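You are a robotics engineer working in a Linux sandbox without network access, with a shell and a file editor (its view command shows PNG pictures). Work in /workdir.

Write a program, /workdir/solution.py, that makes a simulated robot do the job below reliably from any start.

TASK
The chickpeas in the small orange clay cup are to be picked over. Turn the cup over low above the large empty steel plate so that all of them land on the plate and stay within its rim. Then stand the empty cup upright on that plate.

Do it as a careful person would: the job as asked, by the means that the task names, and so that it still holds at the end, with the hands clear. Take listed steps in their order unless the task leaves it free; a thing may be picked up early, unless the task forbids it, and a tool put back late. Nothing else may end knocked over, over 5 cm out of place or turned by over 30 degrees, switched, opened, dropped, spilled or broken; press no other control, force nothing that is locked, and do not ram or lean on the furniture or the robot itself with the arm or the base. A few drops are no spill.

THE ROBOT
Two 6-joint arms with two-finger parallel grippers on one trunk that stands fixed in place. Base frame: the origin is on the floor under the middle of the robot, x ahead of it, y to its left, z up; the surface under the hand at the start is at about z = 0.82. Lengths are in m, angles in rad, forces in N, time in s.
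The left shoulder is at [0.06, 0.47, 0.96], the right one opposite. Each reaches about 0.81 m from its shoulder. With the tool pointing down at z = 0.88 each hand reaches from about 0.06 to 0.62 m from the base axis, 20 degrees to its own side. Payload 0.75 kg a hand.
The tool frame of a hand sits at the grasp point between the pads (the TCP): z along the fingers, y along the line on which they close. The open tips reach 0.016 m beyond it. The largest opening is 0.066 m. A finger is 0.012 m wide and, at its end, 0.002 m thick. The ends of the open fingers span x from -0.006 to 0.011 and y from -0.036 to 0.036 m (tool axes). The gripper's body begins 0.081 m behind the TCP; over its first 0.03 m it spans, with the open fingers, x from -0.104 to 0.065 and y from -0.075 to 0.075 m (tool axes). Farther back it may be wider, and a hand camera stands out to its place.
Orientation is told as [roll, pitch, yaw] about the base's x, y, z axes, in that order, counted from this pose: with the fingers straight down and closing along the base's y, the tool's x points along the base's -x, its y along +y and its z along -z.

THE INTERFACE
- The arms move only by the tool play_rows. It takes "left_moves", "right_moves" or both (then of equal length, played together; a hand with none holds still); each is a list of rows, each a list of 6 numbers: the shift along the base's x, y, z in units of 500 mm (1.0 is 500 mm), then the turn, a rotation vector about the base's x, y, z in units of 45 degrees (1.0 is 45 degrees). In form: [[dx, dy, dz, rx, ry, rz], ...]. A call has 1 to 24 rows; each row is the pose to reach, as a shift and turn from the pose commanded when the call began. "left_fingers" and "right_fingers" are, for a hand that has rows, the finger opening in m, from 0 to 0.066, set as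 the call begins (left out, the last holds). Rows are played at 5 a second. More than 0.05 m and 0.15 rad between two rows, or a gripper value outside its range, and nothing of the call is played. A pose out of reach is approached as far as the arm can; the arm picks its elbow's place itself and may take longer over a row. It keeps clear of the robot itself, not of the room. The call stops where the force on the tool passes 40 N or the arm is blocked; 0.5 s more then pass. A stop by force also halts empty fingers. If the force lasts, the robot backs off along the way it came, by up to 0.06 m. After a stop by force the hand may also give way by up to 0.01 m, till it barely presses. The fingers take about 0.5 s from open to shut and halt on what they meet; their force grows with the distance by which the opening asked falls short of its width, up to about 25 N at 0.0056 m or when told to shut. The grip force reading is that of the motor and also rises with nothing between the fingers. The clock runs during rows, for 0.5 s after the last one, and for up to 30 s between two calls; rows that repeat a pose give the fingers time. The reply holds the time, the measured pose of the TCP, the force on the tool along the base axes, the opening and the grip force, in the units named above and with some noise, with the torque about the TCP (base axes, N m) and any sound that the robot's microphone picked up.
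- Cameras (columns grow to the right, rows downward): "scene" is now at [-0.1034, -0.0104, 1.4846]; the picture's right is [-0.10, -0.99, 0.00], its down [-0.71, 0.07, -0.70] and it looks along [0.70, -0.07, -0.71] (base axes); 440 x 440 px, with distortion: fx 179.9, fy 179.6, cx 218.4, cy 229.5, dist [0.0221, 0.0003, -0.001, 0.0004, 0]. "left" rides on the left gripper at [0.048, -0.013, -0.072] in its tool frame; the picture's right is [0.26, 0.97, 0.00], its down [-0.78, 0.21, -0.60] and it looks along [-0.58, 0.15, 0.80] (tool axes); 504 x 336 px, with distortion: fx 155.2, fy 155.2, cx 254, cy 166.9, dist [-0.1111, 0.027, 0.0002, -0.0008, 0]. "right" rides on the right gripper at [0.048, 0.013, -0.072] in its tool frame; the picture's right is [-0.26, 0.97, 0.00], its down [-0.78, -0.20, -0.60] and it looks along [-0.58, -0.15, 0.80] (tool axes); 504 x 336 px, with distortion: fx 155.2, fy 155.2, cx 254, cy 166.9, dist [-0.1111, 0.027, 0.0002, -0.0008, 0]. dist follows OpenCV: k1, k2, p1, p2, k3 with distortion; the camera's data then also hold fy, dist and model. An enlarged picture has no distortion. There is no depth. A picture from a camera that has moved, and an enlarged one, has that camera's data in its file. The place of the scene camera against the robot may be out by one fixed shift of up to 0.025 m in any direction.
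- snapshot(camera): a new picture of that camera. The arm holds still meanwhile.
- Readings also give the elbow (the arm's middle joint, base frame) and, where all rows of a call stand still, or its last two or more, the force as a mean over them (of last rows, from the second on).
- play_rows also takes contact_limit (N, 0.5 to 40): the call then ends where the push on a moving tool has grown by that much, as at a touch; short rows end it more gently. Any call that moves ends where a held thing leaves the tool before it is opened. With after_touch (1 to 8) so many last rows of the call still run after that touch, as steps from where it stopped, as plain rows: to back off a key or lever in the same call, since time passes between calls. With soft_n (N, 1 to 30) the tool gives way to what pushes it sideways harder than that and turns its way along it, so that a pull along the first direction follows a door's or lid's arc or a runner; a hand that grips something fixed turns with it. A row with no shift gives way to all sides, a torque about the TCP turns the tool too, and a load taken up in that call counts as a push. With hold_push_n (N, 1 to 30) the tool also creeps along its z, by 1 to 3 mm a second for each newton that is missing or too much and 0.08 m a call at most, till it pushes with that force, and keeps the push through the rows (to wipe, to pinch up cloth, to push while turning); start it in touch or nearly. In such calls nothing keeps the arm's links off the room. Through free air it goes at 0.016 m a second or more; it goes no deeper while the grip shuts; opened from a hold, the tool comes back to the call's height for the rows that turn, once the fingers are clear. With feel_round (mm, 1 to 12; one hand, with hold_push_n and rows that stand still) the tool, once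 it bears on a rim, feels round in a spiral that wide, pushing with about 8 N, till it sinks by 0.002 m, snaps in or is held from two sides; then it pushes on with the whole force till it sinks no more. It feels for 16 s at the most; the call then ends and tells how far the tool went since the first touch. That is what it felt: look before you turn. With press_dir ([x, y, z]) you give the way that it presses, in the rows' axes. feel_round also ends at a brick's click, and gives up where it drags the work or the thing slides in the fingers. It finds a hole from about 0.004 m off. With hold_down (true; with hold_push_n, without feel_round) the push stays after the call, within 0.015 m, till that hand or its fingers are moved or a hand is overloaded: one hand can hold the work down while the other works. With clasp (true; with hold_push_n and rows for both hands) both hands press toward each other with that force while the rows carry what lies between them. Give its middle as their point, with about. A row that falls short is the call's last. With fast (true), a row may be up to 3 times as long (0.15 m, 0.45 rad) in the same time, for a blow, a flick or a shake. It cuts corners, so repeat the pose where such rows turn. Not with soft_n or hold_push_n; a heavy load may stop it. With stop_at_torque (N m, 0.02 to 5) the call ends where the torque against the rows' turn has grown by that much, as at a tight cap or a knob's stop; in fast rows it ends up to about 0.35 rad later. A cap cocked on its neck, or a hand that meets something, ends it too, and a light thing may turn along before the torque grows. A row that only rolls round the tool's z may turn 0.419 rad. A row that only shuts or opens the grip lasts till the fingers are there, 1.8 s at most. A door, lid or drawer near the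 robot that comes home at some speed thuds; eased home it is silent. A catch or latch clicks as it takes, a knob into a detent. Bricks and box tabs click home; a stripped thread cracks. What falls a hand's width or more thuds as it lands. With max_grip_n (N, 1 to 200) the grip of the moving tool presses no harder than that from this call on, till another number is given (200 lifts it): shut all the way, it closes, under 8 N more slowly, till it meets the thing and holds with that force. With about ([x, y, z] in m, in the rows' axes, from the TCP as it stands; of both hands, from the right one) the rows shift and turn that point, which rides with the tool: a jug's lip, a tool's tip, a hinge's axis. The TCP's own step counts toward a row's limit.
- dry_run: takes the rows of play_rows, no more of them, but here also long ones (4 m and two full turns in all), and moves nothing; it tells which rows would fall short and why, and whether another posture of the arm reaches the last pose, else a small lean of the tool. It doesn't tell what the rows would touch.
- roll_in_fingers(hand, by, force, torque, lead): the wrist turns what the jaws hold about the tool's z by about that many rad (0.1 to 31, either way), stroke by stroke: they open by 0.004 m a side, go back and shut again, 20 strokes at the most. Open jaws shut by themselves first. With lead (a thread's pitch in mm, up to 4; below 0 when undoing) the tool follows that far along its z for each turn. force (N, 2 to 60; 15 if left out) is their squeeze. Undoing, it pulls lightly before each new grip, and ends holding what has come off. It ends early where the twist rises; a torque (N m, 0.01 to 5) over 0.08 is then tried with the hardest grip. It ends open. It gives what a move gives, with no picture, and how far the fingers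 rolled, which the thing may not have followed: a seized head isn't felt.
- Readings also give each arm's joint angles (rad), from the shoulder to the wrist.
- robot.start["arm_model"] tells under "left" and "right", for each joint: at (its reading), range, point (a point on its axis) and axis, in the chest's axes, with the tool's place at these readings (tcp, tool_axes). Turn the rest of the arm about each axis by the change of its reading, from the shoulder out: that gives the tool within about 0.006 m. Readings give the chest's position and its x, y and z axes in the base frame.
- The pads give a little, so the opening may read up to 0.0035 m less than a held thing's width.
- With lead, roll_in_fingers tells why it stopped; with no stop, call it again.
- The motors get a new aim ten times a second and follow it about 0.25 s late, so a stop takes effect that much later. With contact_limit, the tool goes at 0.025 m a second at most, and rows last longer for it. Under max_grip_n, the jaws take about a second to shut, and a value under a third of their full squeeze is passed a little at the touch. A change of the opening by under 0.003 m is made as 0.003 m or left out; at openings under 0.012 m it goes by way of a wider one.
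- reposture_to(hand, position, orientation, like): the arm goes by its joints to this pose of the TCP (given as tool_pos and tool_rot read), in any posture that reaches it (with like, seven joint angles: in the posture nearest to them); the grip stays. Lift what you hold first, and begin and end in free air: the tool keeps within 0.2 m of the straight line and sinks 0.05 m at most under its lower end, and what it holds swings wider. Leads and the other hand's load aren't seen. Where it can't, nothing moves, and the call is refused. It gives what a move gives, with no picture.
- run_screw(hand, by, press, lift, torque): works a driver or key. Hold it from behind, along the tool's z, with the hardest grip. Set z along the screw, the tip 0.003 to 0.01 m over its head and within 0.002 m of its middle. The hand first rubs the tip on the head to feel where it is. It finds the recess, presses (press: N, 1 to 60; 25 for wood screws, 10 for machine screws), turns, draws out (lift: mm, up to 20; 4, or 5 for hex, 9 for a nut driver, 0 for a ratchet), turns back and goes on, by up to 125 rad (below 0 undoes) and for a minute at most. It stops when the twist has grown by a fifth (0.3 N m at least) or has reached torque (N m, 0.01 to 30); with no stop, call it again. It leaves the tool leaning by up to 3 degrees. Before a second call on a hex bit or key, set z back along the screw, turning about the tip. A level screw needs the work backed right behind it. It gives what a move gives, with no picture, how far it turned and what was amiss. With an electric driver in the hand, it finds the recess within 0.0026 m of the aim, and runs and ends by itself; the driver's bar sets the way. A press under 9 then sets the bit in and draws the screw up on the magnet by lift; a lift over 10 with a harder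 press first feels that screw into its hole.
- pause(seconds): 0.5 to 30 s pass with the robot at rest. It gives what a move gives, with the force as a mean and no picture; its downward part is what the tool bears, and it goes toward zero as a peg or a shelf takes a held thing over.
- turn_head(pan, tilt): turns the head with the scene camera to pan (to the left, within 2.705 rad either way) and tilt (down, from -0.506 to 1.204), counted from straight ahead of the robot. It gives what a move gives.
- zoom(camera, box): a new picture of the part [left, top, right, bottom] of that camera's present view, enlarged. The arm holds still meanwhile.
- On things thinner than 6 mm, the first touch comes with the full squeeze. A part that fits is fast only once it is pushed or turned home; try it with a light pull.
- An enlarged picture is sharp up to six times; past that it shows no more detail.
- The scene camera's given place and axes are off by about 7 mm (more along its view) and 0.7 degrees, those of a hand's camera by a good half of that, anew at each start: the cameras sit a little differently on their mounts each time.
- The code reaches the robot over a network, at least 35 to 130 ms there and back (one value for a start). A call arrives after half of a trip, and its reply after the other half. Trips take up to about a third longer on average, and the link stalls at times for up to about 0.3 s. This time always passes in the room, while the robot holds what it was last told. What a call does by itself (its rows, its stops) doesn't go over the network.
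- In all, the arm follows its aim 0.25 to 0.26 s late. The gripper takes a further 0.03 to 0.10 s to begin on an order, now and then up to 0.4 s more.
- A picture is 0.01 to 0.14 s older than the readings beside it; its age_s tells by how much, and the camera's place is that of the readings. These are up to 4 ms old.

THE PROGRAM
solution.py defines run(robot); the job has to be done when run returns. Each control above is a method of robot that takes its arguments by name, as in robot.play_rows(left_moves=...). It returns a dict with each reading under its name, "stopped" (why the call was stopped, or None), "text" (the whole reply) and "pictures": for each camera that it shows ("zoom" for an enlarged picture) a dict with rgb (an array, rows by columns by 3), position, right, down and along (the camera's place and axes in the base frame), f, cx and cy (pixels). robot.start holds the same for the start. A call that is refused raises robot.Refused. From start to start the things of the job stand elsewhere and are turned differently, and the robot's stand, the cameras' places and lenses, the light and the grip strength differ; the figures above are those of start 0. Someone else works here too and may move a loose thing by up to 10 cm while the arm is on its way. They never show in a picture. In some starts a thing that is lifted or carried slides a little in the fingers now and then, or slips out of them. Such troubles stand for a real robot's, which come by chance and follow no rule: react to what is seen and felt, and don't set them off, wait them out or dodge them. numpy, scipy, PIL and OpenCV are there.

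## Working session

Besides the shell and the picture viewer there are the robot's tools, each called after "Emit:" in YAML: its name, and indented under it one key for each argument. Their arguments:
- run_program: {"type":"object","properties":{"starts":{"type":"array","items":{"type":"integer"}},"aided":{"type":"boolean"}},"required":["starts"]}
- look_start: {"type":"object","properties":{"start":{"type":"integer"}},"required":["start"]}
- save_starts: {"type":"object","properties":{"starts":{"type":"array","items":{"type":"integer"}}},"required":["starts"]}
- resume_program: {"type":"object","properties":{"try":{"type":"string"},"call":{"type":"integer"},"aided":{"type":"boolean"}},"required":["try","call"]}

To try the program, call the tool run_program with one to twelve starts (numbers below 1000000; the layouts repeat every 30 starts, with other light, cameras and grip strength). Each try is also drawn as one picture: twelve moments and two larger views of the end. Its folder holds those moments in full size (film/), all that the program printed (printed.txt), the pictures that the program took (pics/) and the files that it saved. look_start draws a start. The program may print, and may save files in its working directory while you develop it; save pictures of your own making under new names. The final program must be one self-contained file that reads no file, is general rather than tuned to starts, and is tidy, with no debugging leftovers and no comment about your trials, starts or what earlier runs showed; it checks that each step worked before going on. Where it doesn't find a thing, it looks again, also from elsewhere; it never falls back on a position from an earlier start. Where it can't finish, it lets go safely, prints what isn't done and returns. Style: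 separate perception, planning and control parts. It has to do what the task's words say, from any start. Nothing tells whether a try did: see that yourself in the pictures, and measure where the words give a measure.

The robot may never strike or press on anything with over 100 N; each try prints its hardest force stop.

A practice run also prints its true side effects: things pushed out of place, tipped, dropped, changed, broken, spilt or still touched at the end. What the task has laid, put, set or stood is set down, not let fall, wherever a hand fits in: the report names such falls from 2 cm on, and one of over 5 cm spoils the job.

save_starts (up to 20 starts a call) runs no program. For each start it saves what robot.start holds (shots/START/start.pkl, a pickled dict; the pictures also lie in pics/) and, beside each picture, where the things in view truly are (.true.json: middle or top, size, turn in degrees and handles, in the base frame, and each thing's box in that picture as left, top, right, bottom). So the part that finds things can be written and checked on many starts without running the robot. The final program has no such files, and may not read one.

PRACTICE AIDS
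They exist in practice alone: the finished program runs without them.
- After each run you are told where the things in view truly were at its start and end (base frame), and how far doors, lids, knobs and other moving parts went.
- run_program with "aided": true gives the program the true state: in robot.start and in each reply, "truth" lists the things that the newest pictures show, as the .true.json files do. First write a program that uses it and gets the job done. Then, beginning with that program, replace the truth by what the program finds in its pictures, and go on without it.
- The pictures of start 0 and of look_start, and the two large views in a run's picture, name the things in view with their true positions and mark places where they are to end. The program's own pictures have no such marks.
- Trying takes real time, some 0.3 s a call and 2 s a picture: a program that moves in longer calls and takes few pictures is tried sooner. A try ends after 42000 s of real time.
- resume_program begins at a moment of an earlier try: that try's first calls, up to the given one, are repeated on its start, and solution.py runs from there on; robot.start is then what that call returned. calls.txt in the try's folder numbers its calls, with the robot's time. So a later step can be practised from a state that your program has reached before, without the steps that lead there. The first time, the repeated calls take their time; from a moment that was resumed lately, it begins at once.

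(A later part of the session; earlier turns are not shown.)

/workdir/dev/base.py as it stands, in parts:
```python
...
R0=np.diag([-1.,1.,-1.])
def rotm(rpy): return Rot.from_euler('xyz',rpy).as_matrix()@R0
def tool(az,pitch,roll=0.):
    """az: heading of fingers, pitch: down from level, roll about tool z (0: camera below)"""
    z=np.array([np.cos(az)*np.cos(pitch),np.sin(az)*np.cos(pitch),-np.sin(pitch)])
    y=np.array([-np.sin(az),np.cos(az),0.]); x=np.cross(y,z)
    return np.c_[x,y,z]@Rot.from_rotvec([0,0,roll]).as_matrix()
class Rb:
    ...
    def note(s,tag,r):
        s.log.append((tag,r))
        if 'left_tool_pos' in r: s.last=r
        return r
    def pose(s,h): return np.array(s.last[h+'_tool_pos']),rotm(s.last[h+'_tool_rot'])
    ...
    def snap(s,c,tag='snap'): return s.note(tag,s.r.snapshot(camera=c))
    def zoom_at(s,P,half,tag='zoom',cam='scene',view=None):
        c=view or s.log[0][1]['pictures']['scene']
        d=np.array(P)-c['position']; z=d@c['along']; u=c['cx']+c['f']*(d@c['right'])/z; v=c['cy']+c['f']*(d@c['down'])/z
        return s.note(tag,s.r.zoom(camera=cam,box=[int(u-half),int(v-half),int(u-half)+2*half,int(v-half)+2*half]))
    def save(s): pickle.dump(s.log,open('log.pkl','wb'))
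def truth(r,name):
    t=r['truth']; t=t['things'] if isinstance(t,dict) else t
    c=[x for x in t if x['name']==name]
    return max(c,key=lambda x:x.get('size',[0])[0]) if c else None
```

```bash
cd /workdir; ls runs/002_start4 runs/002_start4/*/; cat runs/002_start4/calls.txt | cut -c1-200; head -c 2500 runs/002_start4/printed.txt; cat > dev/mont.py <<'E'
import sys
from PIL import Image, ImageDraw
def mont(files,out,cols=4,w=440):
    ims=[Image.open(f).convert('RGB') if isinstance(f,str) else f for f in files]
    ims=[im.resize((w,int(im.height*w/im.width)),Image.LANCZOS) for im in ims]
    rows=[ims[i:i+cols] for i in range(0,len(ims),cols)]
    W=Image.new('RGB',(w*min(cols,len(ims)),sum(max(i.height for i in r) for r in rows))); y=0;k=0
    for r in rows:
        for j,im in enumerate(r):
            W.paste(im,(j*w,y))
            if isinstance(files[k],str): ImageDraw.Draw(W).text((j*w+3,y+3),'/'.join(files[k].split('/')[-3:]),fill=(255,255,0))
            k+=1
        y+=max(i.height for i in r)
    W.save(out)
if __name__=='__main__': mont(sys.argv[4:],sys.argv[1],int(sys.argv[2]),int(sys.argv[3]))
E
python3 dev/mont.py pics/a.png 4 440 $(ls runs/002_start4/pics/*.png | grep -v 000_)
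```

```text
runs/002_start4:
calls.txt
film
film.png
log.pkl
pics
printed.txt
solution.py

runs/002_start4/film/:
00_0s.png
01_0s.png
02_7s.png
03_7s.png
04_7s.png
05_7s.png
06_14s.png
07_14s.png
08_14s.png
09_14s.png
10_17s.png
11_17s.png

runs/002_start4/pics/:
000_left.json
000_left.png
000_right.json
000_right.png
000_scene.json
000_scene.png
001_zoom.json
001_zoom.png
002_zoom.json
002_zoom.png
006_zoom.json
006_zoom.png
008_zoom.json
008_zoom.png
012_right.json
012_right.png
014_right.json
014_right.png
015_zoom.json
015_zoom.png
016_zoom.json
016_zoom.png
1 0.1 s zoom
2 0.2 s zoom
3 3.2 s play_rows
4 6.7 s play_rows
5 6.8 s zoom
6 10.1 s play_rows
7 10.2 s zoom
8 13.8 s play_rows
9 15.7 s play_rows
10 15.8 s snapshot
11 17.0 s play_rows
12 17.1 s snapshot
13 17.2 s zoom
14 17.3 s zoom
[{'name': 'clay cup', 'centre': [0.416, -0.165, 0.855], 'size': [0.068, 0.068, 0.07], 'yaw': 160.0, 'tilt': 0, 'foot_top_z': [0.82, 0.89]}, {'name': 'thali plate', 'centre': [0.414, 0.073, 0.833], 'size': [0.258, 0.258, 0.026], 'yaw': 77.0, 'tilt': 0, 'foot_top_z': [0.82, 0.846]}, {'name': 'hand mill crank', 'centre': [0.64, 0.216, 0.898], 'handles': [[0.64, 0.193, 0.87]], 'moves': 'turns', 'axis': [0.0, -1.0, 0.0], 'pivot': [0.64, 0.255, 0.97], 'now': -0.0, 'shut_open': [0.0, 360.0]}]
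['Refused', 'start']
10.98 times; it has an f, cx and cy of its own
{'position': array([-0.1025, -0.0166,  1.4872]), 'right': array([-0.157 , -0.9876,  0.    ]), 'down': array([-0.6873,  0.1092, -0.7181]), 'along': array([ 0.7092, -0.1127, -0.696 ]), 'f': 2104.4, 'cx': 59.7, 'cy': 16.7, 'age_s': 0.036, 'rgb': (440, 440, 3)}
left err [ 1.7 -0.7  1.2] [ 0.   1.3 -0.7] q [0.524, -0.393, 0.0, 1.93, 0.389, 1.192, -0.752] F [8.6, -6.9, 4.1] gap 0.0659 0.0 pics []
t: 3.2
left_tool_pos: [0.3017, 0.2493, 1.1012]
left_tool_rot: [-0.024, -0.562, -1.199]
left_wrist_force: [8.6, -6.9, 4.1]
left_moment: [0.0, -0.29, 0.14]
left_finger_gap: 0.0659
left_grasp_force: 0.0
left_joint angles: [0.524, -0.393, 0.0, 1.93, 0.389, 1.192, -0.752]
left_elbow: [0.0079, 0.4999, 1.2599]
right_tool_pos: [0.266, -0.1163, 1.1196]
right_tool_rot: [-0.009, 0.005, 0.0]
right_wrist_force: [-0.6, -3.6, -3.3]
right_moment: [0.26, -0.04, 0.05]
right_finger_gap: 0.0659
right_grasp_force: 0.0
right_joint angles: [1.044, 0.215, 0.0, 1.091, 0.0, 1.848, 1.042]
right_elbow: [0.1209, -0.3651, 1.2399]
left joints allow a turn about the tool's z of: [2.269, -3.665]
chest position: [0.0001, -0.0001, 0.9599]
chest axes: [[1.0, 0.0, 0.0], [0.0, 1.0, 0.0], [0.0, 0.0, 1.0]]
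head pan, tilt: [-0.157, 0.77]
right err [-22.8 -14.1   3.1] [-14.   19.4 -12. ] q [0.967, -0.152, 0.0, 2.028, 0.702, 0.084, -0.524] F [6.9, 6.2, 2.2] gap 0.0659 0.2 pics []
right err [ 1.7 -4.2  7.1] [-0.5  0.1 -2. ] q [0.827, -0.01, 0.0, 2.112, 2.524, 0.613, -1.051] F [0.0, 1.3, 6.9] gap 0.0659 0.1 pics []
right err [ 3.1  0.  -6.7] [-0.4  1.7  0.3] q [0.689, -0.367, 0.0, 2.288, 0.073, 0.377, -0.077] F [11.8, 6.7, -0.7] gap 0.0659 0.1 pics []
right err [-4.4 -1.3  8.3] [ 0.2 -0.9 -0. ] q [0.721, -0.129, 0.0, 2.482, 0.162, -0.098, -0.159] F [2.1, -1.5, 7.6] gap 0.0659 0.1 pics []
right err [-6.2 -1.2 -4.2] [-0.3  0.6  0.1] q [0.719, 0.096, 0.0, 2.443, 0.024, -0.26, -0.017] F [-8.8, -5.2, 6.1] gap 0.0659 0.0 pics []
{'position': array([ 0.2952, -0.2484,  0.88
```

View /workdir/pics/a.png

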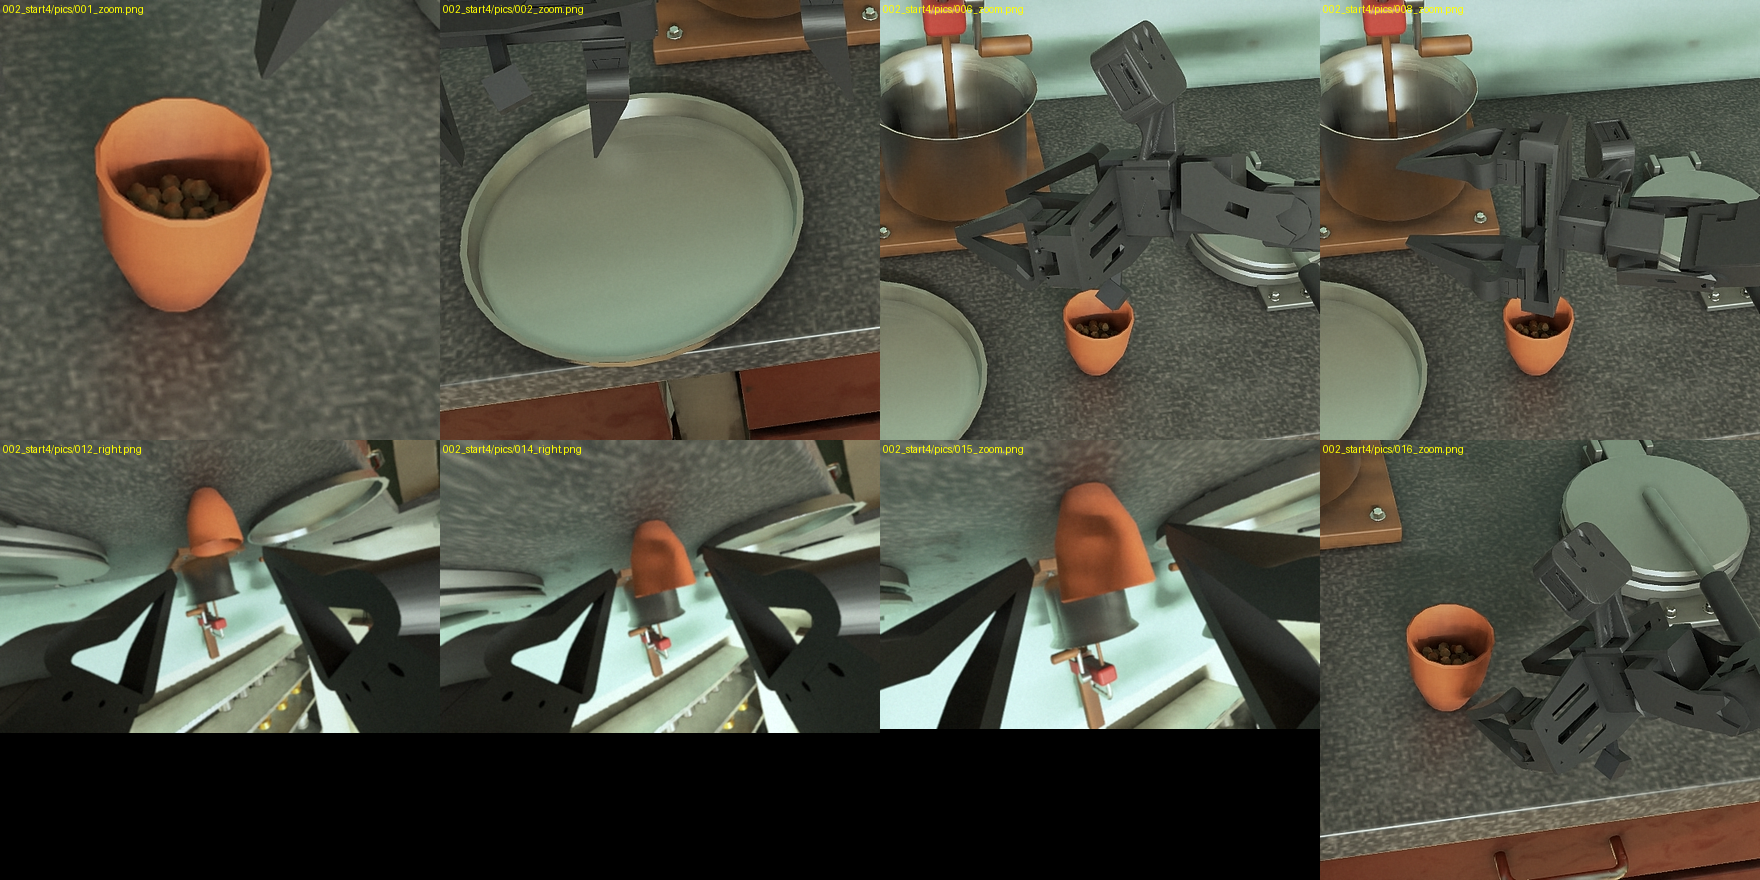

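```bash
cd /workdir; cat > dev/prof.py <<'E'
import pickle,numpy as np,cv2
from scipy.optimize import least_squares
L=pickle.load(open('runs/002_start4/log.pkl','rb'))
c=L[1][1]['pictures']['zoom']; im=c['rgb'].astype(float)
m=((im[...,0]-im[...,1])>35).astype(np.uint8)
cs,_=cv2.findContours(m,cv2.RETR_EXTERNAL,cv2.CHAIN_APPROX_NONE); ct=max(cs,key=cv2.contourArea)[:,0].astype(float)
def proj(P):
    d=P-c['position']; z=d@c['along']; return np.stack([c['cx']+c['f']*(d@c['right'])/z,c['cy']+c['f']*(d@c['down'])/z],-1)
ang=np.linspace(0,2*np.pi,72,endpoint=False); N=np.c_[np.cos(ang),np.sin(ang)]
sup=(ct@N.T).max(0)+.5
zs=np.array([0,.01,.02,.03,.04,.05,.06,.07]); t=np.linspace(0,2*np.pi,120)
def model(p):
    return np.concatenate([np.c_[p[0]+r*np.cos(t),p[1]+r*np.sin(t),0*t+.82+z] for z,r in zip(zs,p[2:])])
def res(p): return np.r_[(proj(model(p))@N.T).max(0)-sup, 100*np.diff(p[2:],2)]
s=least_squares(res,[.416,-.165,.018,.022,.026,.029,.031,.032,.033,.034],x_scale=.001)
print(s.x.round(4),np.abs(s.fun).max())
big=cv2.resize(c['rgb'],None,fx=2,fy=2,interpolation=cv2.INTER_CUBIC)
for u,v in proj(model(s.x)): cv2.circle(big,(int(2*u+.5),int(2*v+.5)),0,(0,255,255))
h=L[13][1]['pictures']['zoom']['rgb']
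h=cv2.resize(h,None,fx=880/h.shape[0],fy=880/h.shape[0],interpolation=cv2.INTER_CUBIC)[:,200:1100]
cv2.imwrite('pics/a.png',np.hstack([big,h])[...,::-1])
E
python3 dev/prof.py
```

```text
[ 0.4209 -0.147   0.0177  0.022   0.0259  0.0294  0.0307  0.0319  0.0329
  0.0338] 1.2399364919917844
```

View /workdir/pics/a.png

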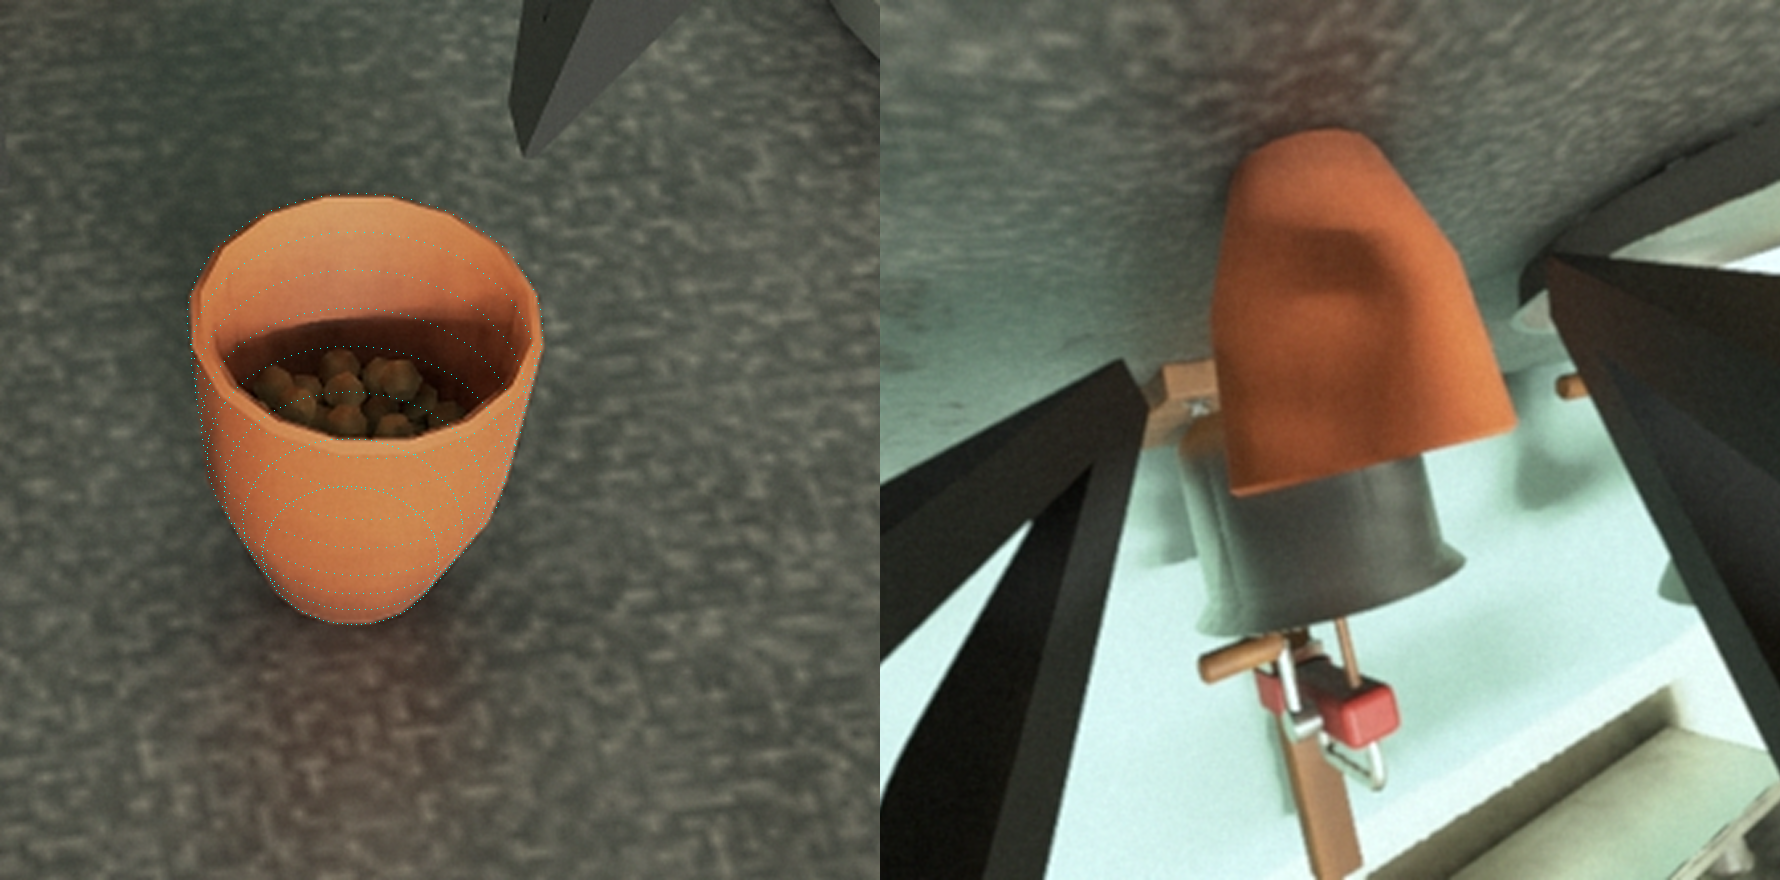

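```bash
cd /workdir; python3 -c "
import pickle
L=pickle.load(open('runs/002_start4/log.pkl','rb'))
r=L[4][1]; print(r['text'][:200]); print(r['text'][-500:]); print(list(r))
print(list(L[5][1]), L[5][1]['text'])
print(list(L[10][1]), L[10][1]['text'])
"
cat > dev/kin.py <<'E'
def rz(a): c,s=np.cos(a),np.sin(a); return np.array([[c,-s,0],[s,c,0],[0,0,1.]])
def ry(a): c,s=np.cos(a),np.sin(a); return np.array([[c,0,s],[0,1.,0],[-s,0,c]])
def wrap(a): return (a+np.pi)%(2*np.pi)-np.pi
class Arm:
    USED=[0,1,3,4,5,6]
    def __init__(s,start,h):
        m=start['arm_model'][h]; pt=np.array(m['point']); ax=np.array(m['axis']); at=m['at']
        s.S=pt[1]+start['chest position']; up=pt[3]-pt[1]
        s.l1=np.linalg.norm(up); s.l2=np.linalg.norm(pt[5]-pt[3]); s.l3=np.linalg.norm(m['tcp']-pt[5])
        s.bend=np.arccos(up[2]/s.l1)-at[1] if up[:2]@np.cross(ax[1],[0,0,1])[:2]>0 else -np.arccos(up[2]/s.l1)-at[1]
        s.sign=np.array([ax[0,2],1,1,ax[0,2],1,ax[0,2]]); s.rng=np.array(m['range'])[s.USED]
    def q(s,reading): return np.array(reading)[s.USED]*s.sign
    def full(s,q): return [float(v) for v in np.insert(q*s.sign,2,0.)]
    def fk(s,q):
        B=rz(q[0]); F=B@ry(q[1]+q[2]); R=F@rz(q[3])@ry(q[4])@rz(q[5])
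        return s.S+(B@ry(q[1]+s.bend))[:,2]*s.l1+F[:,2]*s.l2+R[:,2]*s.l3,R
    def ik(s,p,R):
        w=p-R[:,2]*s.l3-s.S; d=np.linalg.norm(w)
        if d>s.l1+s.l2-.004 or d<.1: return []
        a=np.arctan2(w[1],w[0]); zen=np.arccos(w[2]/d)
        q2=zen-np.arccos((s.l1**2+d*d-s.l2**2)/(2*s.l1*d))-s.bend
        f=zen+np.arccos((s.l2**2+d*d-s.l1**2)/(2*s.l2*d))
        W=(rz(a)@ry(f)).T@R
        b=np.arccos(np.clip(W[2,2],-1,1)); u=np.arctan2(W[1,2],W[0,2]); v=np.arctan2(W[2,1],-W[2,0])
        return [np.array([a,q2,f-q2,u,b,v]),np.array([a,q2,f-q2,wrap(u+np.pi),-b,wrap(v+np.pi)])]
E
cat dev/base.py dev/kin.py > dev/t.py; cat >> dev/t.py <<'E'
L=pickle.load(open('runs/002_start4/log.pkl','rb'))
for h in('left','right'):
    A=Arm(L[0][1],h); print(A.S,A.l1,A.l2,A.l3,A.bend)
    for t,r in L:
        if t in('move','start'):
            q=A.q(r[h+'_joint angles']); p,R=A.fk(q)
            print(np.round((p-r[h+'_tool_pos'])*1000,1),np.degrees(Rot.from_matrix(R@rotm(r[h+'_tool_rot']).T).magnitude()).round(2),min(np.abs(x-q).max() for x in A.ik(p,R)).round(4))
E
python3 dev/t.py
```

```text
t: 6.7
left_tool_pos: [0.3011, 0.2495, 1.1009]
left_tool_rot: [-0.028, -0.562, -1.197]
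left_wrist_force: [6.0, -5.2, 1.3]
left_moment: [-0.01, -0.28, 0.08]
left_finger_gap: 0.0659
left_grasp_force: 0.
_gap: 0.0659
right_grasp_force: 0.2
right_joint angles: [0.967, -0.152, 0.0, 2.028, 0.702, 0.084, -0.524]
right_elbow: [0.0681, -0.459, 1.2662]
right hand out of reach, approached as far as the arm can: row 13 (row 13: the arm can't take that pose from this posture; short by 0.006 m and 0.105 rad)
right joints allow a turn about the tool's z of: [4.014, -2.443]
chest position: [0.0001, -0.0001, 0.9599]
chest axes: [[1.0, 0.0, 0.0], [0.0, 1.0, 0.0], [0.0, 0.0, 1.0]]
head pan, tilt: [-0.157, 0.77]
['stopped', 'text', 't', 'left_tool_pos', 'left_tool_rot', 'left_wrist_force', 'left_moment', 'left_finger_gap', 'left_grasp_force', 'left_joint angles', 'left_elbow', 'right_tool_pos', 'right_tool_rot', 'right_wrist_force', 'right_moment', 'right_finger_gap', 'right_grasp_force', 'right_joint angles', 'right_elbow', 'right hand out of reach, approached as far as the arm can', "right joints allow a turn about the tool's z of", 'chest position', 'chest axes', 'head pan, tilt', 'truth', 'pictures']
['stopped', 'text', '4.40 times; it has an f, cx and cy of its own', 'truth', 'pictures'] 4.40 times; it has an f, cx and cy of its own
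['stopped', 'text', 'taken', 'truth', 'pictures'] taken
[0.0601 0.4699 0.9599] 0.30588041781062086 0.3000047666287987 0.1997168495645773 0.1959755205764524
[ 0.5  0.2 -0.4] 0.1 0.0
[-0.1 -0.2 -0.3] 0.15 0.0
[ 0.3 -0.  -0.3] 0.07 0.0
[ 0.3 -0.1 -0.3] 0.16 0.0
[-0.   0.  -0.5] 0.16 0.0
[-0.  -0.2 -0.5] 0.2 0.0
[ 0.1 -0.2 -0.6] 0.2 0.0
[ 0.0601 -0.4701  0.9599] 0.30587476195331975 0.30005939412056404 0.19971304414083724 0.19586772786686782
[-0.1  0.4 -0.3] 0.12 0.0
[-0.1  0.  -0.5] 0.17 0.0
[-0.3 -0.1  0.2] 0.06 0.0
[ 0.4 -0.3 -0.6] 0.1 0.0
[-0.1 -0.2  0.4] 0.19 0.0
[ 0.1 -0.3 -0.4] 0.1 0.0
[ 0.1 -0.  -0.1] 0.11 0.0
```

```bash
cd /workdir; cat > dev/jb.py <<'E'
class J(Rb):
    def __init__(s,robot):
        super().__init__(robot); s.A={h:Arm(robot.start,h) for h in('left','right')}
        s.qc={h:s.A[h].q(robot.start[h+'_joint angles']) for h in s.A}
    def sol(s,h,p,R,near=None):
        near=s.qc[h] if near is None else near
        c=s.A[h].ik(np.array(p,float),R)
        return min(c,key=lambda q:np.abs(q-near).sum())
    def jpath(s,h,qs,step=0.03,ang=0.12,fingers=None,hold=1,**kw):
        A=s.A[h]; q=s.qc[h]; pts=[]
        for q1 in qs:
            p,R=A.fk(q); p1,R1=A.fk(q1)
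            n=max(1,int(np.ceil(max(np.linalg.norm(p1-p)/step,Rot.from_matrix(R1@R.T).magnitude()/ang,np.abs(q1-q).max()/ang))))
            pts+=[q+(q1-q)*i/n for i in range(1,n+1)]; q=q1
        pts+=[pts[-1]]*hold
        while pts:
            ch=pts[:22]; pts=pts[22:]; pb,Qb=A.fk(s.qc[h])
            rows=[[*((a-pb)/.5),*(Rot.from_matrix(b@Qb.T).as_rotvec()/(np.pi/4))] for a,b in map(A.fk,ch)]
            args={h+'_moves':[[float(v) for v in r] for r in rows],**kw}
            if fingers is not None: args[h+'_fingers']=fingers
            r=s.note('move',s.r.play_rows(**args)); s.qc[h]=ch[-1]
            if r['stopped']: print('STOP',r['stopped']); break
            if 'out of reach' in r['text']: print([l for l in r['text'].split('\n') if 'out of reach' in l])
        p,Q=s.pose(h); p1,R1=A.fk(s.qc[h])
        print(len(s.log)-1,h,p,'err',np.round((p-p1)*1000,1),np.round(np.degrees(Rot.from_matrix(Q@R1.T).as_rotvec()),1),'q',np.round(A.q(r[h+'_joint angles']),2),'dq',np.round(A.q(r[h+'_joint angles'])-s.qc[h],3),'F',r[h+'_wrist_force'],'gap',r[h+'_finger_gap'],r[h+'_grasp_force'])
        return r
    def go(s,h,poses,**kw):
        qs=[];q=s.qc[h]
        for p,R in poses: q=s.sol(h,p,R,q); qs.append(q)
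        return s.jpath(h,qs,**kw)
    def hz(s,h,tag='hz'): return s.note(tag,s.r.zoom(camera=h,box=[102,40,402,240]))
np.set_printoptions(suppress=True,linewidth=200)
E
cat > dev/e2.py <<'E'
def run(robot):
    b=J(robot); h='right'
    cup=np.array(truth(robot.start,'clay cup')['centre']); pl=np.array(truth(robot.start,'thali plate')['centre'])
    b.go('left',[([0.3,0.45,1.12],tool(0,1.3))])
    az=np.arctan2(cup[1]+.47,cup[0]-.06); th=np.radians(36); Q=tool(az,th); f=np.array([np.cos(az),np.sin(az),0])
    b.go(h,[(cup-f*0.09+[0,0,0.15],Q)]); b.snap(h); b.hz(h)
    b.go(h,[(cup-f*0.09+[0,0,0.06],Q)]); b.snap(h); b.hz(h)
    b.go(h,[(cup-f*0.06+[0,0,0.005],Q)],step=.015); b.snap(h); b.hz(h)
    b.go(h,[(cup-f*0.03+[0,0,0.0],Q)],step=.01); b.hz(h)
    b.go(h,[(cup+f*0.004,Q)],step=.01); b.hz(h); b.zoom_at(cup,30)
    print(truth(b.last,'clay cup'))
    b.jpath(h,[b.qc[h]],fingers=0.,hold=4); b.hz(h); b.zoom_at(cup,30)
    print(truth(b.last,'clay cup'))
    b.go(h,[(cup+[0,0,.05],Q)],step=.01); b.hz(h); print(truth(b.last,'clay cup'))
    az=np.arctan2(pl[1]+.47,pl[0]-.06); f=np.array([np.cos(az),np.sin(az),0]); l=np.array([-f[1],f[0],0])
    P=pl*[1,1,0]
    b.go(h,[(P+[0,0,.915],tool(az,th))],step=.02); b.hz(h); print(truth(b.last,'clay cup')); b.zoom_at(pl+[0,0,.03],40)
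    for ro,ph,z in[(45,36,.91),(90,34,.905),(120,32,.905),(140,32,.905),(160,32,.905),(172,32,.905),(172,20,.925),(172,5,.95)]:
        b.go(h,[(P+[0,0,z],tool(az,np.radians(ph),np.radians(ro)))],ang=.08,hold=3); r=b.zoom_at(pl+[0,0,.03],40); print(truth(r,'clay cup'))
    b.hz(h)
    b.go(h,[(P+[0,0,.96],tool(az,.5,np.radians(172))),(P+[0,0,.96],tool(az,th,np.radians(90))),(P+[0,0,.96],tool(az,th))]); b.hz(h)
    b.go(h,[(P+[0,0,.96]-f*.2,tool(az,th))]); b.zoom_at(pl,36); b.snap(h)
    b.save()
E
cat dev/base.py dev/kin.py dev/jb.py dev/e2.py > solution.py
```

```text
(no output)
```

Emit:
run_program:
  starts: [4]
  aided: true

```text
start 4: the program ran to its end; ended at 51 s after 46 calls; force stops 0; side effects: none; picture: runs/003_start4/film.png
truly, at the start (base frame, m): clay cup middle [0.416, -0.165, 0.855], turned 160.0 degrees; thali plate middle [0.414, 0.073, 0.833], turned 77.0 degrees; hand mill crank middle [0.64, 0.216, 0.898], turned to -0.0 degrees (shut 0.0, open 360.0)
truly, at the end (base frame, m): clay cup middle [0.416, -0.165, 0.855], turned 160.0 degrees; thali plate middle [0.414, 0.073, 0.833], turned 77.0 degrees; utensil drawer middle [0.493, -0.25, 0.679], slid to 0.0 (shut 0.0, open 0.336); puri press lid middle [0.551, -0.39, 0.857], turned to -0.0 degrees (shut 0.0, open 105.0); churn pot middle [0.7, -0.05, 0.906], turned 180.0 degrees; churn paddle middle [0.7, -0.05, 0.889], turned to -0.0 degrees (shut 0.0, open 360.0)
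truly, parts that move: hand mill crank turns from 0 (shut) to 360 (open) degrees: -0 at the start, -0 to -0 on the way, -0 at the end; puri press lid turns from 0 (shut) to 105 (open) degrees: -0 at the start, -0 to -0 on the way, -0 at the end; utensil drawer slides from 0 (shut) to 336 (open) mm: 0 at the start, 0 to 0 on the way, 0 at the end; churn crank turns from 0 (shut) to 360 (open) degrees: -0 at the start, -0 to -0 on the way, -0 at the end; churn paddle turns from 0 (shut) to 360 (open) degrees: -0 at the start, -0 to -0 on the way, -0 at the end; churn head slides from 0 (shut) to 140 (open) mm: -0 at the start, -0 to -0 on the way, -0 at the end; masala drawer slides from 0 (shut) to 336 (open) mm: 0 at the start, 0 to 0 on the way, 0 at the end
82, 0.89]}
28 right [0.3977 0.0573 0.9636] err [-16.3 -15.7  58.6] [-0.6  0.1 -0.7] q [ 1.01  0.46  1.56 -0.22  0.12  2.32] dq [ 0.016 -0.16   0.057 -0.168  0.115  0.176] F [1.3, 3.4, 4.8] gap 0.0 26.0
{'name': 'clay cup', 'centre': [0.416, -0.165, 0.855], 'size': [0.068, 0.068, 0.07], 'yaw': 160.0, 'tilt': 0, 'foot_top_z': [0.82, 0.89]}
30 right [0.3979 0.056  0.9617] err [-16.1 -17.   56.7] [-1.1  0.2 -1. ] q [ 1.01  0.46  1.56 -0.26  0.13  2.71] dq [ 0.018 -0.16   0.059 -0.21   0.124  0.22 ] F [-2.8, -8.0, 1.0] gap 0.0 25.6
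{'name': 'clay cup', 'centre': [0.416, -0.165, 0.855], 'size': [0.068, 0.068, 0.07], 'yaw': 160.0, 'tilt': 0, 'foot_top_z': [0.82, 0.89]}
32 right [0.3964 0.0562 0.9607] err [-17.6 -16.8  55.7] [-3.1 -2.   1.3] q [ 1.01  0.47  1.56 -0.21  0.13  2.95] dq [ 0.018 -0.158  0.057 -0.158  0.129  0.105] F [-1.2, -8.7, 2.9] gap 0.0 26.2
{'name': 'clay cup', 'centre': [0.416, -0.165, 0.855], 'size': [0.068, 0.068, 0.07], 'yaw': 160.0, 'tilt': 0, 'foot_top_z': [0.82, 0.89]}
34 right [0.3966 0.056  0.9598] err [-17.4 -17.   54.8] [-4.3 -3.4  3.4] q [ 1.    0.47  1.55 -0.06  0.14  2.96] dq [ 0.012 -0.158  0.053 -0.015  0.135 -0.088] F [-1.3, -15.8, -0.2] gap 0.0 25.6
{'name': 'clay cup', 'centre': [0.416, -0.165, 0.855], 'size': [0.068, 0.068, 0.07], 'yaw': 160.0, 'tilt': 0, 'foot_top_z': [0.82, 0.89]}
STOP stopped in row 3 (right hand): the arm was blocked; the commanded pose is now the measured one
36 right [0.3984 0.0587 0.9642] err [-15.6 -14.3  39.2] [-13.5  -0.8   4.1] q [ 1.    0.47  1.57 -0.05  0.07  2.9 ] dq [ 0.009 -0.14  -0.035 -0.05   0.364 -0.104] F [-2.2, -6.1, -1.3] gap 0.0 26.2
{'name': 'clay cup', 'centre': [0.416, -0.165, 0.855], 'size': [0.068, 0.068, 0.07], 'yaw': 160.0, 'tilt': 0, 'foot_top_z': [0.82, 0.89]}
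38 right [0.3991 0.0595 0.9775] err [-14.9 -13.5  27.5] [-14.5  -0.1   1.9] q [ 1.    0.46  1.69  0.01 -0.29  2.85] dq [ 0.009 -0.167  0.022  0.009  0.354 -0.152] F [10.2, 12.4, -2.9] gap 0.0 25.9
{'name': 'clay cup', 'centre': [0.416, -0.165, 0.855], 'size': [0.068, 0.068, 0.07], 'yaw': 160.0, 'tilt': 0, 'foot_top_z': [0.82, 0.89]}
42 right [0.3988 0.0615 0.9838] err [-15.2 -11.5  23.8] [  0.7 -10.    3.2] q [ 1.02  0.44  1.54 -0.46  0.12  0.32] dq [ 0.026 -0.101  0.15  -0.46  -0.143  0.324] F [6.1, 18.7, -4.5] gap 0.0 25.7
44 right [ 0.2902 -0.1074  1.0005] err [-14.6 -12.9  40.5] [  1.8 -10.4   3.3] q [ 1.03 -0.18  2.34 -2.57  0.12  2.45] dq [ 0.039 -0.143  0.08  -2.586  0.148  2.464] F [9.1, 11.9, -1.1] gap 0.0 26.3
```

```bash
cd /workdir; grep -v "^{" runs/003_start4/printed.txt | head -14; python3 dev/mont.py pics/a.png 5 350 $(ls runs/003_start4/pics/*.png | grep -v 000_ | head -20)
```

```text
1 left [0.3007 0.449  1.1239] err [ 0.7 -1.   3.9] [-0.9  0.6 -0.3] q [-0.09 -0.53  1.88  0.    1.54 -0.09] dq [ 0.015  0.013 -0.023 -0.023  0.02   0.017] F [8.6, -2.5, 8.1] gap 0.0659 0.0
2 right [ 0.3468 -0.2236  1.0026] err [-0.9 -0.  -2.4] [-0.1  1.4  1. ] q [ 0.69 -0.35  2.4   0.23  0.17 -0.24] dq [-0.02   0.006 -0.006  0.233  0.026 -0.24 ] F [9.4, 7.6, 0.4] gap 0.0659 0.1
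["right hand out of reach, approached as far as the arm can: row 2 (row 2: the arm can't take that pose from this posture; short by 0.009 m and 0.0 rad)"]
5 right [ 0.3493 -0.2221  0.9768] err [ 1.6  1.5 61.8] [0.3 0.2 0.4] q [ 0.7  -0.29  2.46  0.56  0.03 -0.56] dq [-0.009 -0.179 -0.102  0.558  0.286 -0.563] F [2.4, -2.4, 5.7] gap 0.0659 0.0
["right hand out of reach, approached as far as the arm can: row 1 (row 1: the arm can't take that pose from this posture; short by 0.01 m and 0.0 rad)"]
8 right [ 0.3504 -0.2224  0.9734] err [-20.  -18.4 113.4] [-0.   0.5  0.5] q [ 0.7  -0.28  2.46  0.72  0.03 -0.73] dq [-0.013 -0.452 -0.034  0.72   0.5   -0.729] F [-2.8, -3.7, 2.3] gap 0.0659 0.1
11 right [ 0.3701 -0.2048  0.9638] err [-23.1 -20.3 108.8] [-0.8  1.4  0.4] q [ 0.7  -0.16  2.38  1.01  0.02 -1.02] dq [-0.009 -0.417 -0.007  1.011  0.459 -1.018] F [-7.5, -8.5, 1.9] gap 0.0659 0.0
13 right [ 0.396  -0.1821  0.9637] err [-23.  -19.7 108.7] [-0.4  0.8  0.6] q [ 0.7  -0.06  2.27  1.3   0.02 -1.31] dq [-0.009 -0.378  0.011  1.301  0.4   -1.311] F [-9.6, -5.8, 2.0] gap 0.0659 0.1
16 right [ 0.3967 -0.1823  0.9639] err [-22.3 -19.9 108.9] [-0.1  1.1  0.5] q [ 0.7  -0.06  2.27  1.36  0.02 -1.36] dq [-0.011 -0.376  0.009  1.355  0.402 -1.359] F [-5.9, -3.1, 0.7] gap 0.0 25.5
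["right hand out of reach, approached as far as the arm can: row 1 (row 1: the arm can't take that pose from this posture; short by 0.005 m and 0.0 rad)"]
19 right [ 0.3967 -0.1821  0.964 ] err [-19.3 -17.1  59. ] [-0.1  0.9  0.5] q [ 0.7  -0.06  2.27  1.38  0.02 -1.39] dq [-0.013 -0.219  0.017  1.379  0.237 -1.385] F [-5.4, -0.9, 0.9] gap 0.0 25.8
21 right [0.3953 0.0546 0.973 ] err [-18.7 -18.4  58. ] [-0.4  0.7  0.4] q [ 1.    0.45  1.5   0.01  0.26 -0.  ] dq [ 0.009 -0.161  0.059  0.011  0.114 -0.005] F [-7.8, -12.8, 0.4] gap 0.0 26.0
24 right [0.3976 0.0569 0.971 ] err [-16.4 -16.1  61. ] [0.2 0.1 0.1] q [ 1.    0.46  1.5  -0.01  0.23  0.8 ] dq [ 0.009 -0.158  0.057 -0.008  0.1    0.016] F [-0.9, 0.4, 4.2] gap 0.0 25.4
26 right [0.3981 0.0571 0.9664] err [-15.9 -15.9  61.4] [-0.2 -0.4 -0.3] q [ 1.01  0.46  1.53 -0.11  0.17  1.69] dq [ 0.014 -0.162  0.056 -0.108  0.106  0.111] F [-0.6, 0.8, 3.8] gap 0.0 25.4
```

View /workdir/pics/a.png

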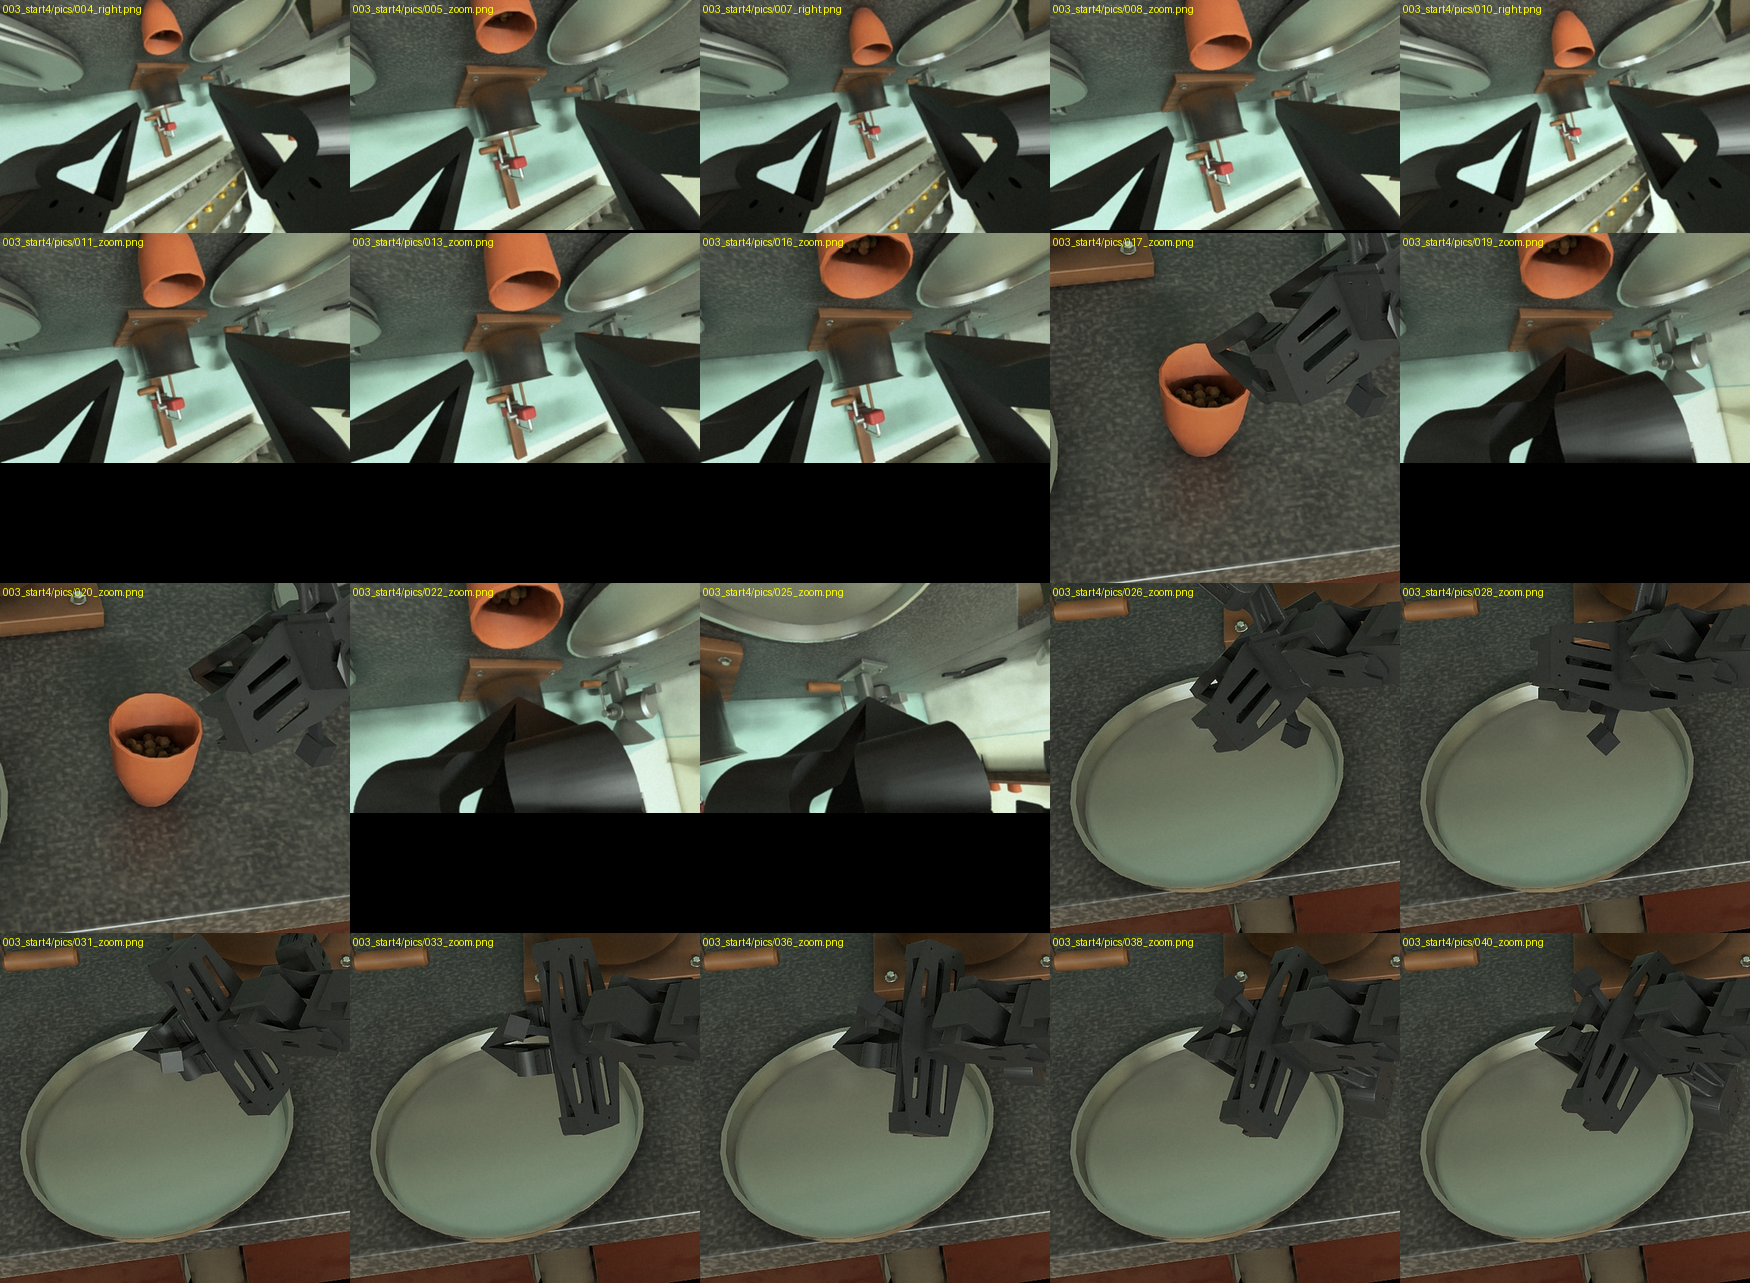

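```bash
cd /workdir; cat >> dev/jb.py <<'E'
def rpy(R): return [float(v) for v in Rot.from_matrix(R@R0.T).as_euler('xyz')]
def repost(b,h,q):
    A=b.A[h]; p,R=A.fk(q)
    r=b.note('rep',b.r.reposture_to(hand=h,position=[float(v) for v in p],orientation=rpy(R),like=A.full(q))); b.qc[h]=q
    print('repost',r['t'],r['stopped'],np.round(A.q(r[h+'_joint angles'])-q,3),np.round(q,2),list(r['pictures']))
    return r
E
cat > dev/e3.py <<'E'
def run(robot):
    b=J(robot); h='right'; A=b.A[h]
    cup=np.array(truth(robot.start,'clay cup')['centre'])
    repost(b,'left',b.sol('left',[0.3,0.45,1.12],tool(0,1.3)))
    az=np.arctan2(cup[1]+.47,cup[0]-.06)-.5; th=np.radians(36); Q=tool(az,th); f=np.array([np.cos(az),np.sin(az),0])
    q0=b.sol(h,cup+[0,0,0.13],Q); r=repost(b,h,q0); print(r['text'][-600:])
    out=[]
    def mv(q,hold=1):
        pb,Qb=A.fk(b.qc[h]); a,c=A.fk(q)
        rows=[[float(v) for v in[*((a-pb)/.5),*(Rot.from_matrix(c@Qb.T).as_rotvec()/(np.pi/4))]]]*(1+hold)
        r=robot.play_rows(right_moves=rows); b.qc[h]=q; m=A.q(r[h+'_joint angles'])
        out.append((q,m,r[h+'_wrist_force'])); 
    for k in [1,2,3,4,5,6,7,8,7,6,5,4,3,2,1,0,-1,-2,-3,-4,-5,-6,-7,-8,-7,-6,-5,-4,-3,-2,-1,0]:
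        mv(q0+k*.007*np.array([1,1,-1,1,1,-1]))
    for i in range(3):
        r=robot.pause(seconds=2); out.append((b.qc[h],A.q(r[h+'_joint angles']),r[h+'_wrist_force']))
    for k in [4,0,-4,0,4,0,6,0,2,0,2,0]:
        mv(q0+k*.007*np.array([1,1,-1,1,1,-1]))
    for q,m,F in out: print(np.round((q-q0)*1000).astype(int)[0],np.round((m-q0)*1000*np.array([1,1,-1,1,1,-1])).astype(int),F)
E
cat dev/base.py dev/kin.py dev/jb.py dev/e3.py > solution.py
```

```text
(no output)
```

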